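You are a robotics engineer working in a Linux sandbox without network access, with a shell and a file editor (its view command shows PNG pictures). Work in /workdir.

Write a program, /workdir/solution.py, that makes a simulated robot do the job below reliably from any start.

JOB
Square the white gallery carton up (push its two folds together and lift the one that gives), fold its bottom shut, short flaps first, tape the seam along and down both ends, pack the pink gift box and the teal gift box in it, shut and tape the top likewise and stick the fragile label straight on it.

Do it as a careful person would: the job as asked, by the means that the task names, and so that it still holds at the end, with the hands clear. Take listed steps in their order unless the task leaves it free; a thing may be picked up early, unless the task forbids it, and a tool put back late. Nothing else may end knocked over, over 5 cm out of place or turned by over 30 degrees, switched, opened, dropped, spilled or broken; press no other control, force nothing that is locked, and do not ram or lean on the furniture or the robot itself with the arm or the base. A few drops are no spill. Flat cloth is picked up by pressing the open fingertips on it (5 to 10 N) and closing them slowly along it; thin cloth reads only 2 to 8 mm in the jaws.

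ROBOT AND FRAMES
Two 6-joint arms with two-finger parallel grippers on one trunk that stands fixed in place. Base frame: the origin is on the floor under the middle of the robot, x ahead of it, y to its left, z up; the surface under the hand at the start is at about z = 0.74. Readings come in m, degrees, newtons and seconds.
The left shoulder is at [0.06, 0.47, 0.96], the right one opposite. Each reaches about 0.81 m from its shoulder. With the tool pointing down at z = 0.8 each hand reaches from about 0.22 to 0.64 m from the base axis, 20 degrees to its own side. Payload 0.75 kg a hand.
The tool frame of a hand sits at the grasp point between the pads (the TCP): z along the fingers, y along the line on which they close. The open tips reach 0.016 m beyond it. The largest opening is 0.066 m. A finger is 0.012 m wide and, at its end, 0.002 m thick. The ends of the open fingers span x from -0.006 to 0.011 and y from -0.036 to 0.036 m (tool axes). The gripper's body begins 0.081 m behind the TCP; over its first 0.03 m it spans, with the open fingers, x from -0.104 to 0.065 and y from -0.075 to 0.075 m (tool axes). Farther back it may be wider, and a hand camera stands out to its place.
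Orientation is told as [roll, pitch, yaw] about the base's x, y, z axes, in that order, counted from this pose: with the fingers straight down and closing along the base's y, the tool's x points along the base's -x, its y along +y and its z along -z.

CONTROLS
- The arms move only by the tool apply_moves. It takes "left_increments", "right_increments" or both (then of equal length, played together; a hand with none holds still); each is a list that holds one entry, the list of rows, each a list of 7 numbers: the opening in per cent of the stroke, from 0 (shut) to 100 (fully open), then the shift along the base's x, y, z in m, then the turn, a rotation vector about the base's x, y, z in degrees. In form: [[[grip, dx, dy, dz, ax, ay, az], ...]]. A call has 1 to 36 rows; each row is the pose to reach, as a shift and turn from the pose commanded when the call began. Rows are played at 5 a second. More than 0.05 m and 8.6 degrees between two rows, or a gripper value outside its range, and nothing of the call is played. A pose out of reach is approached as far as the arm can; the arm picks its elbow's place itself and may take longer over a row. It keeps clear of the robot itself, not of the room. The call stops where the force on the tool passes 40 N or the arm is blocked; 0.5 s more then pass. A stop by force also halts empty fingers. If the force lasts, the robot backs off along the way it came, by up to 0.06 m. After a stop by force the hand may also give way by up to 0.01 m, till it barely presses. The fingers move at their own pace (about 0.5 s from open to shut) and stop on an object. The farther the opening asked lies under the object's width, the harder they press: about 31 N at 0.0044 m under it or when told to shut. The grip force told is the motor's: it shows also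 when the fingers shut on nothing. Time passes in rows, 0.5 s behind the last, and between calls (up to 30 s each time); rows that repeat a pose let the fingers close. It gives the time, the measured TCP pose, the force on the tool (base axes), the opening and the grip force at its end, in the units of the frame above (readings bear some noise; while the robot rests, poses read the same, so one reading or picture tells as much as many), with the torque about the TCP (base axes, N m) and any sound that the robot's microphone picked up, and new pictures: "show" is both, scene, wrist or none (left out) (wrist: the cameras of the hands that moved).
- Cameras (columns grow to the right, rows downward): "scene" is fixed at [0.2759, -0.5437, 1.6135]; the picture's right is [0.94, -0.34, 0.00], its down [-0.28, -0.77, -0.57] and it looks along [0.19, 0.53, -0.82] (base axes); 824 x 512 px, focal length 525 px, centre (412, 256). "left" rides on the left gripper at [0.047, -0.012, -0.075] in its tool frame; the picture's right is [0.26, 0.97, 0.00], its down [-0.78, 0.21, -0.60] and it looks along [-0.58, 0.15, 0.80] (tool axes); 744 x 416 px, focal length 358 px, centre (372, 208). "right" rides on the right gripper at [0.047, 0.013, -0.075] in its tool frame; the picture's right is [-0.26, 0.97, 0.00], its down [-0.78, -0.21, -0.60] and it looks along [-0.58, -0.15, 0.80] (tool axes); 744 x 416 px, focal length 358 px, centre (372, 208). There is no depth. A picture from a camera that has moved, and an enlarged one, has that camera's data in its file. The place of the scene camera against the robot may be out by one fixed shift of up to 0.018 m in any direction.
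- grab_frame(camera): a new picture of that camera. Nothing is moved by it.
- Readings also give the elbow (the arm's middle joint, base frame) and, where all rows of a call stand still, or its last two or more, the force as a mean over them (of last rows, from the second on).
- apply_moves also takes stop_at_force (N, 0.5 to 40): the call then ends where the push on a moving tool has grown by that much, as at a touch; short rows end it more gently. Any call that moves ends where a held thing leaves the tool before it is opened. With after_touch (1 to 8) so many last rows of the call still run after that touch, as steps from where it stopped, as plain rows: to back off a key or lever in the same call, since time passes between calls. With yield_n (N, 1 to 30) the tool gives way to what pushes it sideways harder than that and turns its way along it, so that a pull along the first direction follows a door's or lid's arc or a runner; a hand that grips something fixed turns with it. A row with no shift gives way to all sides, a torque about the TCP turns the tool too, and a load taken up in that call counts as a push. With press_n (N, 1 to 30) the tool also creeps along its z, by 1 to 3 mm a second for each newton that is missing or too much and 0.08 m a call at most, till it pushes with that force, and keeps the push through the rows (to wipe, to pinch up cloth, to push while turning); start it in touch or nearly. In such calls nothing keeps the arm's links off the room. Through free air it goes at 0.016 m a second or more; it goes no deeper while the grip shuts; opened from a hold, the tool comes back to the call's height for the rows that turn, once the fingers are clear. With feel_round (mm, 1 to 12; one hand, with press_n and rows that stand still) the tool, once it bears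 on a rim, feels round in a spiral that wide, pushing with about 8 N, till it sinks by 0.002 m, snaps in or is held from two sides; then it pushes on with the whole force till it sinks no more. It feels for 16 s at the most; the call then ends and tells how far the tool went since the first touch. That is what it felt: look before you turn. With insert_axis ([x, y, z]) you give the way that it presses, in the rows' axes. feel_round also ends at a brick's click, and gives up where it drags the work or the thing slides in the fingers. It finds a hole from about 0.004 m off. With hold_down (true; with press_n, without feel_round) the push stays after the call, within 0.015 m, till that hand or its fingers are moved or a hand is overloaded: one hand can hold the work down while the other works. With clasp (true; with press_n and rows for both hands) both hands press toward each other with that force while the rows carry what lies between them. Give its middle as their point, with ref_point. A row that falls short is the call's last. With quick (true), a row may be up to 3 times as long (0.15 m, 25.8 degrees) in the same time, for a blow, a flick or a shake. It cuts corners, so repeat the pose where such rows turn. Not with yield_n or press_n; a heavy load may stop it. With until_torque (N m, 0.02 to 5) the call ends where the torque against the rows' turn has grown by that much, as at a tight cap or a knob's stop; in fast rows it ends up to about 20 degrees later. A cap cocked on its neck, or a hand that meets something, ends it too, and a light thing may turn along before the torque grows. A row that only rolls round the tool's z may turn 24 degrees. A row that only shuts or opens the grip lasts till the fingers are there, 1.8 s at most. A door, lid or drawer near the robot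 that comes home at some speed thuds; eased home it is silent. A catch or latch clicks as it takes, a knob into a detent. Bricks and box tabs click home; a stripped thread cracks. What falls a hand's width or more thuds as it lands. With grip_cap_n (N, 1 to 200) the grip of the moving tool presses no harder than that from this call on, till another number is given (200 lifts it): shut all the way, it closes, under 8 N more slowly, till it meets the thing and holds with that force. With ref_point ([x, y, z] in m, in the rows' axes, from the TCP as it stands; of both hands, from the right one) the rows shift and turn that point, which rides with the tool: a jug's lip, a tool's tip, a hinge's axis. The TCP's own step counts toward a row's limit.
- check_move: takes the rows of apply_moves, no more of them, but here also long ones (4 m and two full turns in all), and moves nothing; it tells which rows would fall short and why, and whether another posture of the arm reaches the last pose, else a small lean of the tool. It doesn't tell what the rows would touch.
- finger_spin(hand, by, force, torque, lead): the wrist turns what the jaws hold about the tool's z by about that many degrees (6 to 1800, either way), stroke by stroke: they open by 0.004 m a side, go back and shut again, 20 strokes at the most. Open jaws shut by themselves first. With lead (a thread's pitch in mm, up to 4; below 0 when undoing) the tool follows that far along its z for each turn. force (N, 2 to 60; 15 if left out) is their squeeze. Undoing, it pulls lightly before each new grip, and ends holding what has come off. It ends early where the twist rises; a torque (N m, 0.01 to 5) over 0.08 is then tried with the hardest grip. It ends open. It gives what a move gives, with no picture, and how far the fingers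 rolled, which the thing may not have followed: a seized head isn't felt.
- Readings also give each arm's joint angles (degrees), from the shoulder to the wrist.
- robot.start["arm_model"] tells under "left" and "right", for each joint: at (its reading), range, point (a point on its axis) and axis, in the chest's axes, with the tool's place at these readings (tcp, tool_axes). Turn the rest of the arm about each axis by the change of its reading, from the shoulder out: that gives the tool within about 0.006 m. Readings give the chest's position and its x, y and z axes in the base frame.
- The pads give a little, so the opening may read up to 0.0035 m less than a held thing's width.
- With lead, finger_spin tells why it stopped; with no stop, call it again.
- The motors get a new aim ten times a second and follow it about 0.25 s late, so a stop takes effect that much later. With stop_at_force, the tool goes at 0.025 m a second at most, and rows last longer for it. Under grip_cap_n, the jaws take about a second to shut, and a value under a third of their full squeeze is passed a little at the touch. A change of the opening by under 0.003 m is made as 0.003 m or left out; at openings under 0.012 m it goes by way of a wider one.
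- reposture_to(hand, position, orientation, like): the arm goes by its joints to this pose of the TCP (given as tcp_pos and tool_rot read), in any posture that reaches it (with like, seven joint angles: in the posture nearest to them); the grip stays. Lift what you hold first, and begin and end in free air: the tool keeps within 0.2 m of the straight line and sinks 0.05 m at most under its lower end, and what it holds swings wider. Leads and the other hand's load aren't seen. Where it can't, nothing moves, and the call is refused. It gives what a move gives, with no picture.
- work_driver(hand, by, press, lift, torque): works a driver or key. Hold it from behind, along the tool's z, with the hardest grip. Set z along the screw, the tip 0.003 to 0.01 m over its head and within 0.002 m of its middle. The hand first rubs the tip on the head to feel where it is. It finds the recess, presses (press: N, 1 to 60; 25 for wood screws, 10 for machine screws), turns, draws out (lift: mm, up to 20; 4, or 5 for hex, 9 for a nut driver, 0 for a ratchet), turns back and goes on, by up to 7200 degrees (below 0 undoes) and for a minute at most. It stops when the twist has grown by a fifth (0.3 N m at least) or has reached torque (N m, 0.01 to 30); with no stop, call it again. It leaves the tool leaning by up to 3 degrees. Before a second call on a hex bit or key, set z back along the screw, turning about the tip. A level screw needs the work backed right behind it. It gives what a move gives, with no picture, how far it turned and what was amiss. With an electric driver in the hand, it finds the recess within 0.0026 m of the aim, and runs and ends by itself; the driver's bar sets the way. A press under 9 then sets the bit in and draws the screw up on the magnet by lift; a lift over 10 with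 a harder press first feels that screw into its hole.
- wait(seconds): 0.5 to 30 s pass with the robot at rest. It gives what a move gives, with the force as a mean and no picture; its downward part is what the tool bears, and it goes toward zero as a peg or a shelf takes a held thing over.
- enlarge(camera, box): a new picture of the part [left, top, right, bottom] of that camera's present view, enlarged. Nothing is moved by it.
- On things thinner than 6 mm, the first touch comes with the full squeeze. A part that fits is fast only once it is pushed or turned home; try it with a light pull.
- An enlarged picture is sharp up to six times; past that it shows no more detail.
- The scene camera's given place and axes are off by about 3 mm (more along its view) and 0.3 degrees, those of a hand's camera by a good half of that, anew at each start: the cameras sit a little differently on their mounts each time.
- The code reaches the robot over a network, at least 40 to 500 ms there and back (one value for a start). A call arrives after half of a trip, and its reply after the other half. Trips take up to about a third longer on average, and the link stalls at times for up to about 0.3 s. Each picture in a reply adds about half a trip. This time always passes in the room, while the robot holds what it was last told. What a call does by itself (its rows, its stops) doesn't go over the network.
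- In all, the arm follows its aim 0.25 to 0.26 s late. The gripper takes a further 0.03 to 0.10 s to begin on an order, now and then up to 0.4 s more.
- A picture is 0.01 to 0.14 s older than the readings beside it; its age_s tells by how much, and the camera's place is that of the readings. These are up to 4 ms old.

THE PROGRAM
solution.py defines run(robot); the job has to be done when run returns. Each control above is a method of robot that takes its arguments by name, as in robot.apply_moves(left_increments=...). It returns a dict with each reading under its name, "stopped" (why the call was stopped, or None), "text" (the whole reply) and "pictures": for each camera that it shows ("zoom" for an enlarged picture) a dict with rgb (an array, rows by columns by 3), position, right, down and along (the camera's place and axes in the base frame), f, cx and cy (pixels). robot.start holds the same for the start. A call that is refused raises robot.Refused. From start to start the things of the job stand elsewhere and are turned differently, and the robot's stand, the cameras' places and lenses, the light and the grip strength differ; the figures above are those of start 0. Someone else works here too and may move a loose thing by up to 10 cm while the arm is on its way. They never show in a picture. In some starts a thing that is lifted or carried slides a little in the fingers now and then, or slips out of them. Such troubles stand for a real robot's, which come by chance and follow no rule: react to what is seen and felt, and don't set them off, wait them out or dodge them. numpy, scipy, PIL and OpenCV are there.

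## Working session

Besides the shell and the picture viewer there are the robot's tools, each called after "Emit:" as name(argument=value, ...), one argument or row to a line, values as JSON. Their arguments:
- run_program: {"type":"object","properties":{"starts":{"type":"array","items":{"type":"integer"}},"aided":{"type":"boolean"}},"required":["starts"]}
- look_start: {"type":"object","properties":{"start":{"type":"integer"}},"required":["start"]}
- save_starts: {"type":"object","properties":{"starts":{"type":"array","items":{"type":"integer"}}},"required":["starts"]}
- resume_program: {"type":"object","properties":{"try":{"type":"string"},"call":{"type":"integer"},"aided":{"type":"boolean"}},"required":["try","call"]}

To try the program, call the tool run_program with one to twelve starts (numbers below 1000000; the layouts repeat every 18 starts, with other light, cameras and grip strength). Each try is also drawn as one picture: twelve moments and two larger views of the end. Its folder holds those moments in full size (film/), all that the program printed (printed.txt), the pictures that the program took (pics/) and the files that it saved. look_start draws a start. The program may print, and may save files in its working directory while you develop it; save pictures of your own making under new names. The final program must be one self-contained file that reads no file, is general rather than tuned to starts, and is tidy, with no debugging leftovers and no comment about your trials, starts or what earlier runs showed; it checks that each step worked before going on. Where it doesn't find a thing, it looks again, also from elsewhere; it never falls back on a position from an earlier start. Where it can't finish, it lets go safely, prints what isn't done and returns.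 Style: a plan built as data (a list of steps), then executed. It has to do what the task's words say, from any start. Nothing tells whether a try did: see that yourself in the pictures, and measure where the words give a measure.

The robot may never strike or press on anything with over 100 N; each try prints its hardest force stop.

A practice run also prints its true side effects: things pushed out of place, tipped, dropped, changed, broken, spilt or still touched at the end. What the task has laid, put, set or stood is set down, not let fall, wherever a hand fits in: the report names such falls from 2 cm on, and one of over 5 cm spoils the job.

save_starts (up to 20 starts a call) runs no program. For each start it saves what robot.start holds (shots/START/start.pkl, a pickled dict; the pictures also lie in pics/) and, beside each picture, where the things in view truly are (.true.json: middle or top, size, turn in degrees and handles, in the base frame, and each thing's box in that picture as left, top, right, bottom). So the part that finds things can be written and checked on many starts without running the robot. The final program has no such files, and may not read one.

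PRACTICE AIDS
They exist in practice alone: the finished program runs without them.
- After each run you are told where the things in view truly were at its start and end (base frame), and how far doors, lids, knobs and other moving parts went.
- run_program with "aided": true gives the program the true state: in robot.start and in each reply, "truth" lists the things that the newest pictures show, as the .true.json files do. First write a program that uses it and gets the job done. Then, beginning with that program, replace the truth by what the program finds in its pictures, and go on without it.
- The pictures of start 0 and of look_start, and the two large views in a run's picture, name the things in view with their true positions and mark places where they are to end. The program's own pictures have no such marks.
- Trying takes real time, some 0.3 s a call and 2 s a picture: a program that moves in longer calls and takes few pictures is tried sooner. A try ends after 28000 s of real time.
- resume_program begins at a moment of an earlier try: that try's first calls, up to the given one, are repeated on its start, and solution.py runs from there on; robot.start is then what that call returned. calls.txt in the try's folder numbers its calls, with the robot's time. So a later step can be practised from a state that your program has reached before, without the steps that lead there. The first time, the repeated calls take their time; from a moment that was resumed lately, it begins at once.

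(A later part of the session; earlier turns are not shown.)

```bash
cd /workdir; ls; wc -l src/*; cat src/o_pack.py
```

```text
__pycache__
dev
pics
runs
shots
solution.py
src
src_098
src_106
src_112
src_117
start0
   151 src/a_geom.py
   110 src/b_arm.py
    83 src/c_view.py
   205 src/d_rig.py
   177 src/e_space.py
    85 src/f_mover.py
   255 src/g_things.py
   170 src/h_sight.py
   241 src/i_eyes.py
   125 src/j_hands.py
   130 src/k_square.py
   112 src/l_turn.py
   134 src/m_fold.py
   272 src/n_tape.py
   274 src/o_pack.py
    98 src/p_job.py
  2622 total


# --------------------------------------------------------- packing and label

GENTLE_GRIP = 12
GIFT_PLAY = 0.005, 0.001, 0.005, 1, 5, 1    # how far a gift box may shift and turn in the fingers
FLOOR = -0.045    # the inside of the shut bottom, in the carton's frame
RELAY_PLACES = [Frame(vec(x, y, TABLE_TOP), rz(-55))    # both hands reach these
                for x, y in ((0.41, -0.05), (0.38, -0.05), (0.35, -0.07))]
LABEL_PINCH = 0.017


def gift_grip(turn, pitch, along, depth):
    return placed(rz(turn) @ vec(along, 0, GIFT[2] - depth), aimed(turn, pitch), TIP)


class Packing(Taping):
    """Puts the gift boxes crosswise on the carton's floor, and the label on its top."""

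    def __init__(self, robot):
        super().__init__(robot)
        self.contents = {}    # the gift boxes, in the carton's frame
        self.label_state = 'waiting'    # then 'laid', then 'pressed'
        self.label_hold = None          # the hand's yaw and roll against the label

    def in_carton(self, name):
        return (np.abs(self.things['carton'].frame.local(self.things[name].middle())[:2]) < vec(LENGTH, WIDTH) / 2).all()

    def is_packed(self, name):
        """A box that has fallen into the carton may show no more than a sliver of its lid."""
        carton = self.see('carton')
        if not self.in_carton(name):
            self.see(name)
            return False
        floor = carton.frame(grid((-0.09, 0.09), (-0.06, 0.06), 0.003) + Z * (FLOOR + GIFT[2]))
        view = self.look('right', name, floor.mean(0), 0.3, Z, 15)
        self.rest('right')
        share = view.likeness(self.things[name].colour, view.project(floor)[None]).mean()
        if share > 0.08:
            self.adopt(name, [view])
        else:
            try:
                self.see(name)
            except Trouble:
                if share < 0.005:
                    raise
        if self.in_carton(name):
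            box = self.things.pop(name)
            self.contents[name] = box.at(carton.frame.inverse() @ box.frame)
        return name in self.contents

    def pack(self, name):
        """Puts a gift box in; where it cannot be taken for that, it is first brought to a better place."""
        for move in (self.put_in, self.relay) if self.things[name].is_upright() else (self.tilt, self.swivel):
            try:
                return move(name)
            except NoPosture:
                if self.held:
                    raise
        self.drag(name)

    def hand_for(self, name):
        return 'left' if self.things[name].frame.p[1] > -0.12 else 'right'

    def drag(self, name):
        """Presses a fingertip on a gift box and draws it toward where both hands reach, clear of its neighbours."""
        def drawing_a_box(yaw, pitch, way):
            middle = self.things[name].middle()
            frame = touching(middle + Z * (middle[2] - TABLE_TOP), aimed(yaw, pitch))
            return [frame + Z * 0.06, frame, frame + rz(way) @ X * 0.05]

        def options():
            frame, middle = self.things[name].frame, self.things[name].middle()
            ways = [way for way in heading(RELAY_PLACES[1].p - middle) + vec(0, 30, -30, 60, -60, 90, -90, 135, -135)
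                    if self.room(name, [frame + rz(way) @ X * shift for shift in (0.025, 0.05)]) > 0.004
                    and middle[0] + 0.05 * cosd(way) > 0.31]
            return [(-yaw * self.arms[h].side, pitch, way) for way in ways[:2] for pitch in (30, 45, 60) for yaw in (45, 20, 70)]

        h = self.hand_for(name)
        _, start, end = drawing_a_box(*self.close_in(name, Way(h, drawing_a_box, options, 0.0))[0])
        self.go(h, start + Z * 0.004, 0.008)
        self.press(h, start, -Z * 6)
        self.go(h, [self.pressing(h, frame, 2 * unit(end.p - start.p) - Z * 6) for frame in (start, end)], 0.005, hold=1)
        self.lift_off(h)
        self.things[name] = self.things[name].at(self.things[name].frame + (end.p - start.p))

    def take_gift(self, h, name, above, grip):
        width = np.abs(grip.R[:, 1] @ self.things[name].frame.R) @ GIFT
        self.go(h, above.toward(grip, 0.55))
        self.settle(h)
        self.go(h, grip, 0.01)
        self.take(h, name, (width - 0.006, width + 0.005), GENTLE_GRIP)

    def tilt(self, name):
        """Gives a fallen gift box a quarter turn: onto an end, or from there onto its base."""
        if abs(self.things[name].frame.R[2, 0]) > 0.7:
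            self.reorient(name, [Z], (60, 45), range(-150, 151, 30))
        else:
            self.reorient(name, [X, -X], (25, 45), range(-150, 151, 30))

    def swivel(self, name):
        """Turns a gift box that stands on an end till its lid faces the left arm, which can then tilt it."""
        frame = self.things[name].frame
        if abs(frame.R[2, 0]) < 0.7:
            raise NoPosture(f'the {name} does not stand on an end')
        self.reorient(name, [frame.R[2].round()], (0, 25, -25), [wrap(way - heading(frame.R[:, 2])) for way in (125, 150)])

    def reorient(self, name, ups, pitches, yaws):
        """Takes a gift box near an end, turns it till one of its own axes points up, and sets it down."""
        def way(up, yaw, spot):
            box = self.things[name]
            goal = box.at(box.frame.righted(box.frame.R @ up)).moved(0, 0, yaw)
            return [box.at(box.frame.toward(goal.frame + (spot - goal.middle()), t)).on_table().frame
                    for t in np.linspace(0, 1, 9)]

        def turning_a_box(up, yaw, spot, pitch, roll):
            top = self.things[name].frame.R[2].round()
            side = Z if top[0] else up
            grip = placed(Z * GIFT[2] / 2 + X * 0.035 * (top + side)[0],
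                          tool_axes(-top * cosd(pitch) - side * sind(pitch), roll * np.cross(top, side)), TIP)
            frames = [frame @ grip for frame in way(up, yaw, spot)]
            return [backed(frames[0], 0.07), frames[0], *[frame + Z * 0.03 for frame in frames],
                    frames[-1] + Z * 0.001, backed(frames[-1], 0.07)]

        def options():
            ways = itertools.product(ups, sorted(yaws, key=abs), [place.p for place in RELAY_PLACES[::2]])
            return [(*option, pitch, roll) for option in ways if self.room(name, way(*option)[3:]) > 0.008
                    for pitch in pitches for roll in (1, -1)]

        self.shift_gift(name, turning_a_box, options)

    def shift_gift(self, name, path, options):
        h = self.hand_for(name)
        path = path(*self.close_in(name, Way(h, path, options, STROKE))[0])
        self.take_gift(h, name, *path[:2])
        self.go(h, path[2:-2])
        self.go(h, path[-2], 0.008)
        self.release(h, STROKE)
        self.go(h, path[-1])

    def relay(self, name):
        """Moves a gift box to where the right hand can take it."""
        def relaying_a_box(turn, pitch, along, place):
            grip = gift_grip(turn, pitch, along, 0.02)
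            here, there = self.things[name].frame @ grip, place @ Frame(Z * 0, rz(-turn)) @ grip
            over = [here.toward(there, t) + Z * 0.045 for t in np.linspace(0, 1, 5)]
            return [here + Z * 0.06, here, *over, there + Z * 0.001, there + Z * 0.06]

        def options():
            return [(turn, pitch, along, place) for place in RELAY_PLACES if self.room(name, [place]) > 0.012
                    for along in (0, -0.02, 0.02, -0.035, 0.035, -0.048, 0.048) for pitch in (20, 10, 30, 40, 55)
                    for turn in (0, 180)]

        self.shift_gift(name, relaying_a_box, options)

    def put_in(self, name):
        """The first box goes toward the end whose flap stands straighter, the second one beside it.
        Where the first has fallen in and left no room, the second one is laid on it."""
        carton, floor = self.things['carton'], FLOOR
        x = -0.042 if carton.flaps[0, 1] > carton.flaps[180, 1] else 0.042
        for first in self.contents.values():
            ends = first.edges()[0][:, 0]
            x = min(ends.min() - GIFT[1] / 2 - 0.009, ends.max() + GIFT[1] / 2 + 0.009, key=abs)
            if abs(x) > 0.05:
                x, floor = np.clip(ends.mean(), -0.02, 0.02), FLOOR + GIFT[2]

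        def inside(turn, x, height):
            return self.things['carton'].level() @ Frame(vec(x, 0, floor + height), ry(-310 * x) @ rz(-90 - turn))

        def way_in(turn, grip):
            return [inside(turn, *place) @ grip for place in ((0, 0.19 + FLOOR - floor), (0, 0.05), (x, 0.045), (x, 0.008 + abs(x) / 7))]

        def packing_a_box(turn):
            grip = gift_grip(turn, 23, 0.035, 0.013)
            here = self.things[name].frame @ grip
            return [here + Z * 0.06, here, here + Z * 0.2] + way_in(turn, grip)

        (turn,), = self.close_in(name, Way('right', packing_a_box, [(0,), (180,)], STROKE, ('carton',)))
        path = packing_a_box(turn)
        self.take_gift('right', name, *path[:2])
        self.go('right', path[2:4])
        self.settle('right')
        self.see_held('right', GIFT_PLAY, ('scene', 'right'), (0, -12, 12))
        self.adopt('carton', [self.picture('scene', 'carton', carton.edges()[0])])
        way = way_in(turn, self.held['right'].grip)
        self.go('right', way[0])
        self.settle('right')
        self.go('right', way[1], 0.01)
        self.go('right', way[2:], 0.005, turn=2)
        self.release('right', 0.062, inside(turn, x, 0))
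        self.go('right', way[2::-1], 0.01)

    def label_place(self):
        """On the front flap, along the seam."""
        carton = self.things['carton']
        return carton.level() @ Frame(vec(0, 0.028 * sind(carton.front), LID), rz(180))

    def is_labelled(self):
        carton = self.see('carton')
        self.things['carton'] = carton.bent(dict.fromkeys(carton.flaps, 90)).at(carton.level()).on_table()
        if self.label_state == 'waiting':
            return False
        place = self.label_place()
        self.things['label'] = Thing(place + Z * 0.0015, LABEL_SHAPE, 'red', LABEL_BAND)
        return self.see('label').frame.near(place, 0.03, 10)

    def lay_label(self):
        """Takes the label by the end that stands out of its feeder, lets the other end touch down and
        lowers it in an arc."""
        def pinch(yaw, pitch, roll):
            frame = self.things['feeder'].frame
            return placed(frame(LABEL_PINCH - LABEL_END, 0, 0), frame.R @ aimed(yaw, pitch, roll), TIP)

        def peeled(frame, share=1.0):
            return frame + self.things['feeder'].frame.R @ vec(-0.04, 0, 0.05) * share

        def taking_the_label(*option):
            return [backed(pinch(*option), 0.033), pinch(*option), peeled(pinch(*option))]

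        def lay(yaw, roll, angle):
            place = self.label_place()
            point = X * LABEL_END + ry(angle) @ X * (LABEL_PINCH - 2 * LABEL_END + 0.001)
            return placed(place(point), place.R @ ry(25) @ aimed(yaw, 90, roll), TIP)

        def laying_the_label(*option):
            low = lay(*option, 5)
            return [lay(*option, 39) + Z * 0.05, lay(*option, 39), low, low - self.label_place().R[:, 0] * 0.035]

        if self.label_state != 'waiting':
            raise Trouble('the label does not lie straight on the carton')
        if 'left' not in self.held:
            ways = self.choose('left', laying_the_label, [(yaw, roll) for yaw in (0, -10, 10, -20, 20) for roll in (90, -90)],
                               0.008, ('carton',))
            options = [(yaw, pitch, roll) for pitch in (80, 72) for _, (yaw, roll), _ in ways]
            option, = self.close_in('feeder', Way('left', taking_the_label, options, 0.024))
            self.go('left', pinch(*option), 0.01)
            self.settle('left')
            self.go('left', 0.0, hold=3, options={'grip_cap_n': FULL_GRIP})
            label = Thing(self.things['feeder'].frame, LABEL_SHAPE)
            self.hold('left', 'label', label, label.frame.inverse() @ self.aim('left'))
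            self.label_hold = option[::2]
            self.go('left', peeled(pinch(*option), 0.22), 0.004)
            self.go('left', [peeled(pinch(*option)), peeled(pinch(*option)) + Z * 0.05], 0.008)
        hold = self.approach('left', laying_the_label, [self.label_hold], None, ('carton',))
        self.glance('carton', 'left')
        self.go('left', lay(*hold, 39) + Z * 0.012, 0.01)
        self.settle('left')
        self.go('left', [lay(*hold, angle) for angle in (39, 34, 28, 22, 16, 10)], 0.004)
        self.settle('left', tries=1)
        self.go('left', lay(*hold, 5), 0.004)
        self.label_state = 'laid'
        self.release('left', 0.008, self.label_place())
        self.go('left', [lay(*hold, 5) + self.label_place().R @ vec(-back, 0, up)
                         for back, up in ((0.012, 0), (0.035, 0.003), (0.045, 0.03))], 0.003)

    def label_is_fast(self):
        return self.label_state == 'pressed' and self.is_labelled()

    def dab_label(self):
        def dab(yaw, pitch, roll, x, height=0.0):
            place = self.label_place()
            return touching(place(x, 0, height), place.R @ aimed(yaw, pitch, roll))

        def dabbing_the_label(*option):
            return [dab(*option, 0.04, 0.03), dab(*option, 0.04), dab(*option, -0.048)]

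        where = self.approach('left', dabbing_the_label, [
            (yaw, pitch, roll) for pitch in (55, 45, 65, 35) for yaw in (0, -15, 15, -30, 30) for roll in (0, 180)],
            0.0, ('carton', 'label'))
        self.glance('carton', 'left')
        for x in (0.04, 0.01, -0.02, -0.048):
            self.go('left', [dab(*where, x, 0.018), dab(*where, x, 0.004), self.pressing('left', dab(*where, x), -Z * 6),
                             dab(*where, x, 0.018)], 0.004)
        self.label_state = 'pressed'
```

```bash
cd /workdir; cat src/f_mover.py src/p_job.py; cat dev/t.py dev/t2.py
```

```text
class Mover(Rig):
    """Finds postures and ways for the hands among the things on the table."""

    def __init__(self, robot):
        super().__init__(robot)
        self.things = {}    # what stands on the table, by name

    def tool(self, h, opening=None, skip=0):
        hand = hand_boxes(self.opening[h] if opening is None else opening, skip)
        return hand if self.loads[h] is None else Boxes.join([hand, self.loads[h]])

    def surroundings(self, h, ignore=()):
        parts = [TRUNK] + [thing.boxes() for name, thing in self.things.items() if name not in ignore]
        if 'table' not in ignore:
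            parts.append(TABLE)
        if other(h) not in ignore:
            parts.append(arm_boxes(self.arms[other(h)], self.goal[other(h)], self.tool(other(h))))
        return Boxes.join(parts)

    @contextlib.contextmanager
    def keeping_clear(self, parts):
        """Plans made meanwhile also avoid these boxes."""
        self.things['reserved'] = Thing(Frame(Z * 0), Boxes.join(parts))
        try:
            yield
        finally:
            del self.things['reserved']

    def rate(self, h, frames, tool, around):
        """The better wrist posture for a path, as (score, joints); a score under 0 rules it out."""
        best = -np.inf, None
        for q in self.arms[h].solve(frames):
            if not leeway(q).min() > 1:
                continue
            swing = np.abs(np.diff(q[:, 3], prepend=q[0, 3]))[np.abs(q[:, 4]) < 20].max(initial=0)
            ease = min(leeway(q).min() / 12, (np.abs(q[[0, -1], 4]).min() - 8) / 15, (q[:, 2].min() - 22) / 22,
                       (45 - swing) / 30)
            if ease < 0:
                continue
            score = min(1, ease, arm_boxes(self.arms[h], q, tool).gaps(around, 0.02).min() / 0.015)
            score *= 1 - np.abs(q[0] - self.goal[h]).sum() / 4000
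            if score > best[0]:
                best = score, q
        return best

    def choose(self, h, path, options, opening=None, ignore=(), skip=2, free_start=True):
        """Ranks the options as (score, option, joints). Each path(*option) has to begin in free air;
        later on, the ignored things and the fingers' first skip slices don't count."""
        tool, around = self.tool(h, opening, skip), self.surroundings(h, ignore)
        whole, everything = self.tool(h, opening), self.surroundings(h) if free_start else around
        rated = []
        for i, option in enumerate(options):
            score, q = self.rate(h, path(*option), tool, around)
            if score > 0 and arm_boxes(self.arms[h], q[:1], whole).gaps(everything, 0.01)[0] > 0.001:
                rated.append((score * (1 - 0.15 * i / len(options)), option, q))
        if not rated:
            raise NoPosture(f'the {h} hand has no posture for {path.__name__.replace("_", " ")}')
        return sorted(rated, key=lambda r: -r[0])

    def travel(self, h, q, opening=None):
        """Goes to these joint readings round whatever is in the way."""
        if h in self.adrift:
            self.repose(h, self.q(h))
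        if opening is not None and opening < self.opening[h]:
            self.move(**{h: opening})
        tool, around = self.tool(h, opening), self.surroundings(h)
        if np.abs(q - self.goal[h]).max() > 0.01:
            route = find_route(self.goal[h], q, lambda rows: arm_boxes(self.arms[h], rows, tool).gaps(around, 0.02))
            self.sweep(h, route, opening)
        if h in self.adrift or np.abs(self.q(h) - q).max() > 10:
            self.repose(h, q)
        if opening is not None and opening != self.opening[h]:
            self.move(**{h: opening})

    def approach(self, h, path, options, opening=None, ignore=(), skip=2):
        """Goes to the beginning of the best path, and gives its option."""
        _, option, q = self.choose(h, path, options, opening, ignore, skip)[0]
        self.travel(h, q[0], opening)
        return option

    def room(self, name, frames, thing=None):
        """The least gap between the thing at these frames and the other things."""
        others = [TRUNK] + [one.boxes() for other_name, one in self.things.items() if other_name not in (name, 'clutter')]
        shape = (thing or self.things[name]).own_shape()
        return shape.carried(np.array([f.p for f in frames]), np.array([f.R for f in frames])).gaps(Boxes.join(others)).min()


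# ------------------------------------------------------------------ the job

class Job(Packing):
    def __init__(self, robot):
        super().__init__(robot)
        self.calibrated = False
        self.things['clutter'] = Thing(Frame(Z * TABLE_TOP), CLUTTER_SHAPE)

    def is_calibrated(self):
        return self.calibrated

    def get_bearings(self):
        self.overview = self.view('scene', self.robot.start['pictures']['scene'])
        self.find_flat_carton()
        self.calibrated = self.calibrate()

    def all_found(self):
        return 'clutter' not in self.things

    def find_things(self):
        wanted = {name: Gift(Frame(Z * TABLE_TOP), name.split()[0]) for name in GIFTS}
        wanted['gun'] = Gun(Frame(Z * 0)).on_table()
        wanted['feeder'] = Thing(Frame(Z * 0), FEEDER_SHAPE, 'grey').on_table()
        for name, thing in wanted.items():
            if name not in self.things:
                self.search(name, thing)
        del self.things['clutter']

    def recover(self, trouble=None):
        """Gets the hands clear and sets down what they hold, except the label while there is hope for it."""
        had_gun = 'gun' not in self.things and self.all_found()
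        for h in HANDS:
            if h in self.held and isinstance(trouble, Slipped):
                self.release(h, self.opening[h])
            elif h in self.held and self.held[h].name == 'carton':
                self.go(h, self.aim(h) - Z * (self.carried(h).boxes().lowest() - TABLE_TOP), 0.008)
                self.release(h, 0.03)
        for h in HANDS[::-1]:
            self.withdraw(h)
        for h, held in list(self.held.items()):
            if held.name == 'gun':
                self.lay_gun(held.thing.frame)
            elif held.name != 'label' or trouble is None:
                self.put_down(h, held.thing.frame)
            self.rest(h)
        if had_gun:
            self.see('gun')

    def achieve(self, step):
        """Checks, acts and checks again, till the step's aim is met or its attempts are used up."""
        for attempt in range(step.attempts + 1):
            try:
                if step.check(self, *step.arguments):
                    return True
                if attempt < step.attempts:
                    step.act(self, *step.arguments)
                    for h in HANDS:
                        self.withdraw(h)
            except Trouble as trouble:
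                print(f'{step.what}: {trouble}')
                with contextlib.suppress(Trouble):
                    self.recover(trouble)
        return False


Step = namedtuple('Step', 'what check act arguments attempts', defaults=((), 4))


def shutting(end):
    return [Step(f'stand the carton with its {end} up', Job.stands, Job.stand, (end, FOLDING_PLACE), 6),
            Step(f'fold the short flaps of the {end}', Job.short_flaps_shut, Job.fold_short_flaps, (), 6),
            Step(f'fold the long flaps of the {end}', Job.long_flaps_folded, Job.fold_long_flaps),
            Step(f'tape the {end}', Job.is_taped, Job.tape)]


PLAN = [Step('find the carton and calibrate on it', Job.is_calibrated, Job.get_bearings),
        Step('find the other things', Job.all_found, Job.find_things),
        Step('square the carton up', Job.is_square, Job.square_up, (), 10),
        *shutting('bottom'),
        Step('turn the carton over', Job.stands, Job.stand, ('top', FILLING_PLACE), 8),
        *[Step(f'pack the {name}', Job.is_packed, Job.pack, (name,), 8) for name in GIFTS],
        *shutting('top'),
        Step('put the gun back', Job.gun_is_home, Job.return_gun),
        Step('lay the label on', Job.is_labelled, Job.lay_label),
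        Step('press the label down', Job.label_is_fast, Job.dab_label)]


def run(robot):
    job = Job(robot)
    for i, step in enumerate(PLAN):
        if not job.achieve(step):
            with contextlib.suppress(Trouble):
                job.recover()
            print('Not done: ' + '; '.join(later.what for later in PLAN[i:]))
            return
    print('The carton is packed, taped and labelled.')
src=open('/workdir/dev/dry.py').read(); exec(src[:src.index("if __name__")])
import multiprocessing as mp
def setup(k):
    g=Dry(k%18); g.scores=[]
    g.things['carton']=Carton(FILLING_PLACE,0,{(s,e):90 if e<0 else 0 for s in SIDES for e in(1,-1)},90).on_table()
    g.things['gun']=g.things['gun'].at(g.things['gun'].frame+Y*min(0,GUN_PARKED-g.things['gun'].frame.p[1]))
    for h in HANDS: g.rest(h)
    return g
N='pink gift box'
def one(a):
    (x,y),h=a; out=''
    for yaw in range(-180,180,20):
        g=setup(10); b=g.things[N].at(Frame(Z*0,rz(yaw)@ry(90))); g.things[N]=b.at(b.frame+(vec(x,y,0)-b.middle())).on_table(); g.hand_for=lambda n:h
        try: g.tilt(N); out+=f' {g.scores[0][0]*10:2.0f}'
        except Trouble as e: out+='  .'
    return f'{x} {y} {h[0]} {out}'
if __name__=='__main__':
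  _print('lid faces    ',*[f'{y//10:2}' for y in range(-180,180,20)])
  with mp.Pool(2) as p:
    for l in p.map(one,[(s,h) for s in((.41,-.05),(.35,-.07),(.38,0.03)) for h in HANDS],1): _print(l[:200])
src=open('/workdir/dev/t.py').read(); exec(src[:src.index("def one")])
def one(k):
    r=np.random.default_rng(k); g=setup(k)
    if k%2: del g.things[GIFTS[1]]
    while 1:
        b=g.things[N].at(Frame(Z*0,rz(r.uniform(-180,180))@[np.eye(3),rx(180),rx(180),rx(90),ry(90)][k%5])); b=g.things[N]=b.at(b.frame+(vec(r.uniform(.3,.52),r.uniform(-.17,.05),0)-b.middle())).on_table()
        if g.room(N,[b.frame])>0.002 and not g.in_carton(N): break
    res='stuck'
    try:
        for i in range(8):
            g.pack(N)
            for h in HANDS: g.withdraw(h)
            if g.in_carton(N): res='ok'; break
    except Trouble as e: res=str(e)[:40]
    return f"{k} {mm(b.middle()[:2])} {heading(b.frame.R[:,0 if k%5<4 else 2]):.0f} {b.frame.R[2].round().astype(int)} {res} {[x[1][:4] for x in g.scores]}"
with mp.Pool(2) as p:
    R=p.map(one,range(80),1)
    for l in R:
        if ' ok ' not in l or l.count("'")>10: _print(l[:200])
    _print(sum(' ok ' in l for l in R))
```

```bash
cd /workdir; cat src/a_geom.py src/b_arm.py src/g_things.py
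```

```text
import contextlib
import copy
import itertools
import re
from collections import namedtuple
from functools import cached_property

import cv2
import numpy as np
from scipy.ndimage import map_coordinates
from scipy.optimize import least_squares
from scipy.spatial.transform import Rotation

# ---------------------------------------------------------------- geometry

X, Y, Z = np.eye(3)
DOWN = np.diag([-1.0, 1.0, -1.0])    # tool axes with the fingers straight down


class Trouble(Exception):
    """A step could not be done or did not work."""


class Slipped(Trouble):
    """A held thing has left the hand."""


class NoPosture(Trouble):
    """A hand cannot follow any of the paths offered."""


def vec(*values):
    return np.array(values, float)


def unit(v):
    v = np.asarray(v, float)
    return v / np.linalg.norm(v, axis=-1, keepdims=True)


def about(axis, degrees):
    """Rotation matrices about a coordinate axis, for one angle or many."""
    a = np.radians(degrees)
    m = np.zeros(np.shape(a) + (3, 3))
    i, j = (axis + 1) % 3, (axis + 2) % 3
    m[..., axis, axis] = 1
    m[..., i, i] = m[..., j, j] = np.cos(a)
    m[..., j, i] = np.sin(a)
    m[..., i, j] = -np.sin(a)
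    return m


def rx(degrees):
    return about(0, degrees)


def ry(degrees):
    return about(1, degrees)


def rz(degrees):
    return about(2, degrees)


def spin(rotvec):
    return Rotation.from_rotvec(rotvec, degrees=True).as_matrix()


def rotvec(matrix):
    return Rotation.from_matrix(matrix).as_rotvec(degrees=True)


def angle_between(a, b):
    return np.linalg.norm(rotvec(b @ a.T))


def blend(a, b, t):
    return spin(t * rotvec(b @ a.T)) @ a


def wrap(degrees, period=360):
    return (degrees + period / 2) % period - period / 2


def cosd(degrees):
    return np.cos(np.radians(degrees))


def sind(degrees):
    return np.sin(np.radians(degrees))


def heading(v):
    return np.degrees(np.arctan2(v[1], v[0]))


def aimed(yaw, pitch=0.0, roll=0.0):
    """Tool axes with the fingers raised by pitch from straight down toward yaw."""
    return rz(yaw) @ ry(-pitch) @ DOWN @ rz(roll)


def tool_axes(along, closing):
    """Tool axes from the way the fingers point and the line on which they close."""
    z = unit(along)
    y = unit(closing - z * np.dot(closing, z))
    return np.column_stack([np.cross(y, z), y, z])


class Frame:
    """A place and axes; calling it maps its own coordinates to the parent's."""

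    def __init__(self, p, R=np.eye(3)):
        self.p, self.R = np.array(p, float), np.array(R, float)

    def __call__(self, *point):
        return self.p + np.asarray(point[0] if len(point) == 1 else point, float) @ self.R.T

    def __matmul__(self, other):
        return Frame(self(other.p), self.R @ other.R)

    def __add__(self, shift):
        return Frame(self.p + shift, self.R)

    def __sub__(self, shift):
        return Frame(self.p - shift, self.R)

    def local(self, points):
        return (np.asarray(points, float) - self.p) @ self.R

    def inverse(self):
        return Frame(-self.p @ self.R, self.R.T)

    def turned(self, R, pivot):
        return Frame(pivot + R @ (self.p - pivot), R @ self.R)

    def righted(self, up):
        """The frame, turned the shortest way till this direction points up."""
        return Frame(self.p, Rotation.align_vectors(Z, up)[0].as_matrix() @ self.R)

    def near(self, other, distance, degrees):
        return np.linalg.norm(self.p - other.p) < distance and angle_between(self.R, other.R) < degrees

    def toward(self, other, t):
        return Frame(self.p + (other.p - self.p) * t, blend(self.R, other.R, t))


def placed(point, R, tool_point):
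    """The tool frame with axes R that has its own tool_point at point."""
    return Frame(point - R @ tool_point, R)


# -------------------------------------------------------------------- arms

HANDS = ('left', 'right')
STROKE = 0.066
JOINT_LOW = vec(-173, -102, 4, -173, -103, -173)
JOINT_HIGH = vec(173, 68, 176, 173, 124, 173)
JOINT_FRICTION = vec(0.22, 1.0, 0.5, 0.28, 0.3, 0.28)    # degrees of lag either way
JOINT_PLAY = vec(0.08, 0.08, 0.1, 0.3, 0.2, 0.4)         # misses too small to mend
JOINT_STIFFNESS = vec(2.35, 3.5, 4.5, 1.05, 1.5, 0.3)    # N m a degree
UPPER_ARM, FOREARM, HAND_LENGTH = vec(0.06, 0, 0.3), 0.3, 0.2
FLANGE = np.array([[0, 0, 1], [0, 1, 0], [-1, 0, 0.0]])
TIP = vec(0.005, 0, 0.017)    # the middle of the shut fingers' end, in tool axes


def other(hand):
    return HANDS[hand == 'left']


def fingertip(side, opening=STROKE):
    """The end of the finger on the tool's +y (side 1) or -y (side -1) side."""
    return TIP + Y * side * opening / 2


def joint_sag(q):
    return vec(0, 0.5 + 1.35 * sind(q[1] + 11.3), 0.35, 0, 0, 0)


class Arm:
    """Kinematics of one arm, as read (nominal) and as it truly stands."""

    def __init__(self, name):
        self.name = name
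        self.side = 1 if name == 'left' else -1
        self.shoulder = vec(0.06, 0.47 * self.side, 0.96)
        self.errors = np.zeros(15)    # joint offsets, shoulder shift (mm), camera shift (mm) and turn

    def chain(self, q):
        """Elbow, wrist, TCP and tool axes for one row of joint angles or many."""
        q, s = np.asarray(q, float), -self.side
        R = rz(s * q[..., 0]) @ ry(q[..., 1])
        elbow = self.shoulder + R @ UPPER_ARM
        R = R @ ry(q[..., 2] - 90)
        wrist = elbow + FOREARM * R[..., 0]
        R = R @ rx(s * q[..., 3]) @ ry(q[..., 4]) @ rx(s * q[..., 5]) @ FLANGE
        return elbow, wrist, wrist + HAND_LENGTH * R[..., 2], R

    def nominal(self, q):
        return Frame(*self.chain(q)[2:])

    def pose(self, q, errors=None):
        e = self.errors if errors is None else errors
        return self.nominal(q + e[:6]) + e[6:9] / 1000

    def give(self, q, point):
        """How far each joint yields, in degrees, to a newton along each axis at this point of the tool."""
        levers = [self.pose(q + 0.01 * joint)(point) - self.pose(q)(point) for joint in np.eye(6)]
        return np.array(levers) / np.radians(0.01) / JOINT_STIFFNESS[:, None]

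    def solve_nominal(self, p, R):
        """Joint angles for one tool pose or many; NaN where it is too far."""
        s = -self.side
        w = p - HAND_LENGTH * R[..., 2] - self.shoulder
        a, b, d = np.linalg.norm(UPPER_ARM), FOREARM, np.linalg.norm(w, axis=-1)
        bend = np.degrees(np.arctan2(UPPER_ARM[0], UPPER_ARM[2]))
        with np.errstate(invalid='ignore'):
            at_shoulder = np.degrees(np.arccos((a * a + d * d - b * b) / (2 * a * d)))
            at_elbow = np.degrees(np.arccos((a * a + b * b - d * d) / (2 * a * b)))
        waist = np.degrees(np.arctan2(w[..., 1], w[..., 0]))
        lean = np.degrees(np.arctan2(np.hypot(w[..., 0], w[..., 1]), w[..., 2])) - at_shoulder - bend
        elbow = 180 - at_elbow + bend
        M = np.swapaxes(rz(waist) @ ry(lean + elbow - 90), -1, -2) @ R @ FLANGE.T
        return np.stack([s * waist, lean, elbow,
                         s * np.degrees(np.arctan2(M[..., 1, 0], -M[..., 2, 0])),
                         np.degrees(np.arccos(np.clip(M[..., 0, 0], -1, 1))),
                         s * np.degrees(np.arctan2(M[..., 0, 1], M[..., 0, 2]))], -1)

    def solve(self, frames):
        """Joint readings along a path of true tool frames, for both postures of the wrist.
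        Where the wrist passes through its straight posture, its joints go on evenly."""
        p, R = np.array([f.p for f in frames]), np.array([f.R for f in frames])
        q = self.solve_nominal(p - self.errors[6:9] / 1000, R)
        rows = np.arange(len(q))
        bent = rows[~(q[:, 4] < 7) | (rows == 0) | (rows == rows[-1])]
        crossed = (np.abs(wrap(np.diff(q[bent, 3], prepend=q[0, 3]))) > 100) & (q[bent, 4] < 25)
        one = np.where(np.cumsum(crossed)[:, None] % 2, flipped(q[bent]), q[bent])
        both = np.array([one, flipped(one)]) - self.errors[:6]
        both = both[:, :1] + np.cumsum(wrap(np.diff(both, axis=1, prepend=both[:, :1])), axis=1)
        return np.array([[np.interp(rows, bent, joint) for joint in path.T] for path in both]).transpose(0, 2, 1)

    def follow(self, frames, start):
        """Joint readings along a path that begins at start; raises Trouble if the arm cannot follow it."""
        q = min(self.solve(frames), key=lambda q: np.abs(wrap(q[0] - start)).sum())
        q = q - 360 * np.round((q[0] - start) / 360)
        bad = ~(leeway(q) >= -1)
        if bad.any():
            i = int(np.argmax(bad))
            raise Trouble(f'the {self.name} hand cannot reach {frames[i].p.round(3)} (joints {q[i].round()})')
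        return q


def flipped(q):
    """The other posture of the wrist for the same tool pose."""
    return wrap(q * vec(1, 1, 1, 1, -1, 1) + vec(0, 0, 0, 180, 0, 180))


def leeway(q):
    """Degrees left to the nearest joint limit."""
    return np.minimum(q - JOINT_LOW, JOINT_HIGH - q).min(-1)


# ------------------------------------------------------------------ things

LENGTH, WIDTH, HEIGHT = 0.2, 0.14, 0.1       # the carton, between its creases
FLAP, CARD, INSET = 0.07, 0.0035, 0.003
SHORT, LONG, SIDES = (0, 180), (90, 270), (0, 90, 180, 270)
CREASE = {0: 0.047, 90: 0.051, 180: 0.047, 270: 0.051}    # from the middle of each wall
GIFTS = 'pink gift box', 'teal gift box'
GIFT = vec(0.125, 0.056, 0.034)
GIFT_SHAPE, GIFT_LID, GIFT_BASE = (Boxes.spanning((-GIFT[0] / 2, GIFT[0] / 2, -GIFT[1] / 2, GIFT[1] / 2, *span))
                                   for span in ((0, GIFT[2]), (0.014, GIFT[2]), (0, 0.014)))
# The label: x toward its red band. Its feeder has the same frame.
LABEL_END = 0.057
LABEL_SHAPE = Boxes.spanning((-LABEL_END, LABEL_END, -0.038, 0.038, -0.0005, 0))
LABEL_WHITE = Boxes.spanning((-LABEL_END, 0.0365, -0.038, 0.038, -0.0005, 0))
LABEL_BAND = Boxes.spanning((0.0365, LABEL_END, -0.038, 0.038, -0.0005, 0))
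FEEDER_TOP = 0.075
FEEDER_SHAPE = Boxes.join([Boxes.spanning((-0.022, 0.085, -0.058, 0.058, -FEEDER_TOP, -0.002)), LABEL_WHITE])
BOARD_SHAPE = Boxes.spanning(*[(0.03 * k, 0.3, -1, 1, 0.09 * k, 0.09 * k + 0.09) for k in range(3)])
CLUTTER_SHAPE = Boxes.spanning((0.2, 1, -1, 1, 0, 0.11))    # where things may stand that are not yet found
# The tape gun, lying on its side: x toward the nose, z along the rollers.
GUN_ROLL, ROLL_RADIUS, HUB_RADIUS, TAPE_HALF = vec(0.036, 0.0105, 0), 0.054, 0.037, 0.024
GUN_ROLLER, ROLLER_RADIUS = vec(0.143, -0.051, 0), 0.012
GUN_HANDLE = Boxes.spanning((-0.15, -0.023, -0.0275, -0.007, -0.016, 0.013))
GUN_SHAPE = Boxes.join([GUN_HANDLE, Boxes.spanning(
    (-0.016, 0.092, -0.03, 0.047, -0.029, 0.029), (0, 0.076, -0.046, 0.063, -0.029, 0.029),
    (0.09, 0.134, -0.055, 0, -0.029, 0.026), (0.131, 0.155, -0.0635, -0.0395, -0.029, 0.026))])


class Thing:
    """A rigid thing: its frame, its shape in that frame, its colour, and the parts with and without this colour."""
    spread = 0.01, 0.01, 4    # how far a fit may take the parameters of varied()
    period = 360              # turned by so much, its forms look the same

    def __init__(self, frame, shape, colour=None, coloured=None, plain=None):
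        self.frame, self.shape, self.colour = frame, shape, colour
        self.parts = [coloured or shape] + ([plain] if plain else [])

    def boxes(self):
        return self.shape.at(self.frame)

    def body(self):
        return Boxes.join(self.parts).at(self.frame)

    def coloured_toward(self, eye, points):
        """Whether the eye, looking toward each point, sees the thing's colour."""
        coloured, *plain = (part.at(self.frame).entries(eye, points).max(-1).min(0) for part in self.parts)
        return coloured < (plain[0] if plain else np.inf)

    def edges(self):
        return self.body().edges(0.005)

    def at(self, frame):
        thing = copy.copy(self)
        thing.frame = frame
        return thing

    def moved(self, x, y, turn):
        return self.at(self.frame.turned(rz(turn), self.frame.p) + vec(x, y, 0))

    def varied(self, parameters):
        return self.moved(*parameters)

    def forms(self):
        """How the thing may look if it is not quite as expected."""
        return [self]

    def on_table(self):
        return self.at(self.frame + Z * (TABLE_TOP - self.boxes().lowest()))

    def own_shape(self):
        return self.boxes().at(self.frame.inverse())


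class Gift(Thing):
    """A gift box; it is known by the colour of its lid."""
    period = 180

    def __init__(self, frame, colour):
        super().__init__(frame, GIFT_SHAPE, colour, GIFT_LID, GIFT_BASE)

    def forms(self):
        """Dropped, it may come to lie on any face."""
        ups = sorted([*self.frame.R.T, *-self.frame.R.T], key=lambda up: -up[2])
        return [self.at(self.frame.righted(up)).on_table() for up in ups]

    def middle(self):
        return self.frame(0, 0, GIFT[2] / 2)

    def is_upright(self):
        return self.frame.R[2, 2] > 0.7


def disc(middle, radius, half):
    """A cylinder along z, made of boxes."""
    turns = rz(np.arange(0, 180, 15))
    return Boxes(np.tile(middle, (len(turns), 1)), turns, vec(radius, 0.1316 * radius, half))


def ring(middle, radius, step):
    """Points round a circle about z, and its directions there."""
    turns = rz(np.arange(0, 360, step))
    return middle + radius * turns[..., 0], turns[..., 1]


def strip(a, b, width, z0, z1):
    """A box on the left of the line from a to b, between two heights."""
    a, b = vec(*a, 0), vec(*b, 0)
    return Boxes.spanning((0, np.linalg.norm(b - a), 0, width, z0, z1)).at(Frame(a, rz(heading(b - a))))


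class Gun(Thing):
    """The tape gun; it is known by its red handle and its amber tape, which the grey side plate may hide."""
    band = strip((0.125, -0.039), (0.085, 0.033), 0.0003, -TAPE_HALF, TAPE_HALF)
    bright = Boxes.join([GUN_HANDLE, disc(GUN_ROLL, ROLL_RADIUS, TAPE_HALF), band])
    dull = Boxes.join([disc(GUN_ROLLER, ROLLER_RADIUS, 0.026), strip((0.072, 0.028), (-0.035, 0.028), 0.056, -0.03, -0.027),
                       strip((0.15, -0.042), (0.072, 0.028), 0.015, -0.03, -0.027),
                       strip((0, -0.0335), (0.12, -0.052), 0.035, -0.03, -0.027)])

    def __init__(self, frame):
        super().__init__(frame, GUN_SHAPE, 'glowing', self.bright, self.dull)

    def forms(self):
        """It lies on its side plate or, once dropped, on the other side."""
        return [self.at(Frame(self.frame.p, rz(heading(self.frame.R[:, 0])) @ rx(roll))).on_table() for roll in (0, 180)]

    def edges(self):
        rings = [ring(GUN_ROLL + Z * TAPE_HALF, HUB_RADIUS, 7.5)] + [
            ring(middle + Z * side * half, radius, step) for side in (-1, 1) for middle, radius, half, step in
            ((GUN_ROLL, ROLL_RADIUS, TAPE_HALF, 7.5), (GUN_ROLLER, ROLLER_RADIUS, 0.026, 6))]
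        points, ways = self.band.edges(0.004)
        lengthwise = np.abs(ways[:, 2]) < 0.5
        points, ways = map(np.concatenate, zip(GUN_HANDLE.edges(0.008), (points[lengthwise], ways[lengthwise]), *rings))
        return self.frame(points), ways @ self.frame.R.T


class Carton(Thing):
    """The carton. Its frame lies in its middle, x along the seams, z toward the flaps in work.
    A wall is named by the heading of its outer face, a flap by its wall and its end (1 upper, -1 lower).
    Skew is how far the short walls are turned from square; flap angles count inward from straight."""
    period = 180

    def __init__(self, frame, skew, flaps, front):
        super().__init__(frame, None, 'white')
        self.skew, self.flaps, self.front = skew, flaps, front

    @property
    def spread(self):
        """A flap stays straight until it is bent; the carton can rock only where it stands on its flaps."""
        in_work = self.frame.R[2, 2] > 0.7 and not self.is_shut(1)
        flaps = [10 if end == 1 and in_work or 4 < self.flaps[side, end] < 80 else 0.3 for end in (1, -1) for side in SIDES]
        rock = 0.8 if abs(self.frame.R[2, 2]) > 0.7 else 0.05
        return 0.01, 0.01, 4, rock, rock, 5, *flaps

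    def is_shut(self, end):
        return min(self.flaps[side, end] for side in LONG) >= 85

    def bent(self, flaps, skew=None):
        return Carton(self.frame, self.skew if skew is None else skew, {**self.flaps, **flaps}, self.front)

    def varied(self, p):
        flaps = zip([(side, end) for end in (1, -1) for side in SIDES], p[6:])
        carton = self.bent({flap: self.flaps[flap] + change for flap, change in flaps}, self.skew + p[5])
        rocked = spin(vec(p[3], p[4], 0) + rotvec(self.level().R @ self.frame.R.T))
        return carton.at(self.frame.turned(rocked, self.frame.p)).moved(*p[:3]).on_table()

    def resting(self):
        """The frames in which it can come to rest on an end or a wall, the nearest first."""
        ups = [self.frame.R[:, 2], -self.frame.R[:, 2]] + [self.wall(side).R[:, 0] for side in SIDES]
        return [self.frame.righted(up) for up in sorted(ups, key=lambda up: -up[2]) if up[2] > 0.15]

    def level(self):
        return self.resting()[0]

    def forms(self):
        """Let go aslant, it falls either way; with no flap folded it shears; untaped flaps spring open."""
        if self.level().R[2] @ self.frame.R[2] < 0.98:
            return [self.at(frame).on_table() for frame in self.resting()]
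        if max(self.flaps.values()) < 15:
            return [self] + [self.sheared(skew).on_table() for skew in (-88, -63, -40, -15, 5) if abs(skew - self.skew) > 10]
        if min(self.flaps[side, 1] for side in LONG) > 30:
            return [self, self.bent({(side, 1): 52 if self.is_shut(1) else 90 for side in LONG})]
        return [self]

    def base(self):
        """The middle of the front wall's inner face: x away from the upper flaps, z into the carton."""
        return self.wall(self.front) @ Frame(-X * CARD / 2, -np.column_stack([Z, Y, X]))

    def sheared(self, skew):
        """The carton with another skew, its front wall left where it is."""
        carton = self.bent({}, skew)
        return carton.at(carton.frame + (self.base().p - carton.base().p))

    def from_other_end(self):
        """The same carton, with z toward its other flaps."""
        return Carton(Frame(self.frame.p, self.frame.R @ rx(180)), -self.skew,
                      {(-side % 360, -end): angle for (side, end), angle in self.flaps.items()}, -self.front % 360)

    def facing(self, way):
        """The same carton, with x the way along its seams that is nearer to this one."""
        if self.frame.R[:, 0] @ way >= 0:
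            return self
        return Carton(Frame(self.frame.p, self.frame.R @ rz(180)), self.skew,
                      {((side + 180) % 360, end): angle for (side, end), angle in self.flaps.items()},
                      (self.front + 180) % 360)

    def wall(self, side):
        """A wall's frame: x out of its face, z toward the upper flaps."""
        if side in SHORT:
            R, middle = rz(side + self.skew), rz(side) @ X * LENGTH / 2
        else:
            R, middle = rz(side), rz(side + self.skew) @ X * WIDTH / 2
        return self.frame @ Frame(middle + R @ X * CARD / 2, R)

    def flap(self, side, end=1, angle=None):
        """A flap's frame: x out of its face, z from its crease to its edge."""
        angle = self.flaps[side, end] if angle is None else angle
        return self.wall(side) @ Frame(Z * end * CREASE[side], rx(90 - 90 * end) @ ry(-angle))

    def boxes(self):
        parts = []
        for side in SIDES:
            half = (WIDTH if side in SHORT else LENGTH) / 2
            wall = Boxes.spanning((-CARD / 2, CARD / 2, -half, half, -CREASE[side], CREASE[side]))
            flap = Boxes.spanning((-CARD / 2, CARD / 2, INSET - half, half - INSET, 0, FLAP))
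            parts += [wall.at(self.wall(side))] + [flap.at(self.flap(side, end)) for end in (1, -1)]
        return Boxes.join(parts)

    def body(self):
        """It is too dark inside to see through the middle."""
        across = WIDTH / 2 * cosd(self.skew)
        return Boxes.join([self.boxes(), Boxes.spanning((-LENGTH / 2, LENGTH / 2, -across, across, -0.001, 0.001)).at(self.frame)])

    def coloured_toward(self, eye, points):
        """The cut edges of the flaps are brown, and so is the tape on a shut end."""
        body = self.body()
        entries = body.entries(eye, points)
        box = entries.max(-1).argmin(0)
        entry = entries[box, np.arange(len(points))]
        hit = eye + (points - eye) * np.minimum(entry.max(-1, keepdims=True), 9)
        outer = ((hit - body.middle[box]) * body.axes[box, :, 2]).sum(1) > 0.004 - FLAP / 2
        cut = (box % 3 > 0) & (entry.argmax(-1) > 0) & outer
        _, y, z = self.frame.local(hit).T
        taped = (np.abs(y) < TAPE_HALF) & np.where(z > 0, self.is_shut(1), self.is_shut(-1))
        return np.isfinite(entry[:, 0]) & (box < 12) & ~cut & ~taped

    def edges(self):
        return self.boxes().edges(0.01)


def flat_carton():
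    """The carton as it comes: on its front wall, with its bottom flaps toward the robot."""
    flaps = {(side, end): 0.0 for side in SIDES for end in (1, -1)}
    return Carton(Frame(vec(0, 0, 0), np.column_stack([Y, -Z, -X])), -88.0, flaps, 90).on_table()
```

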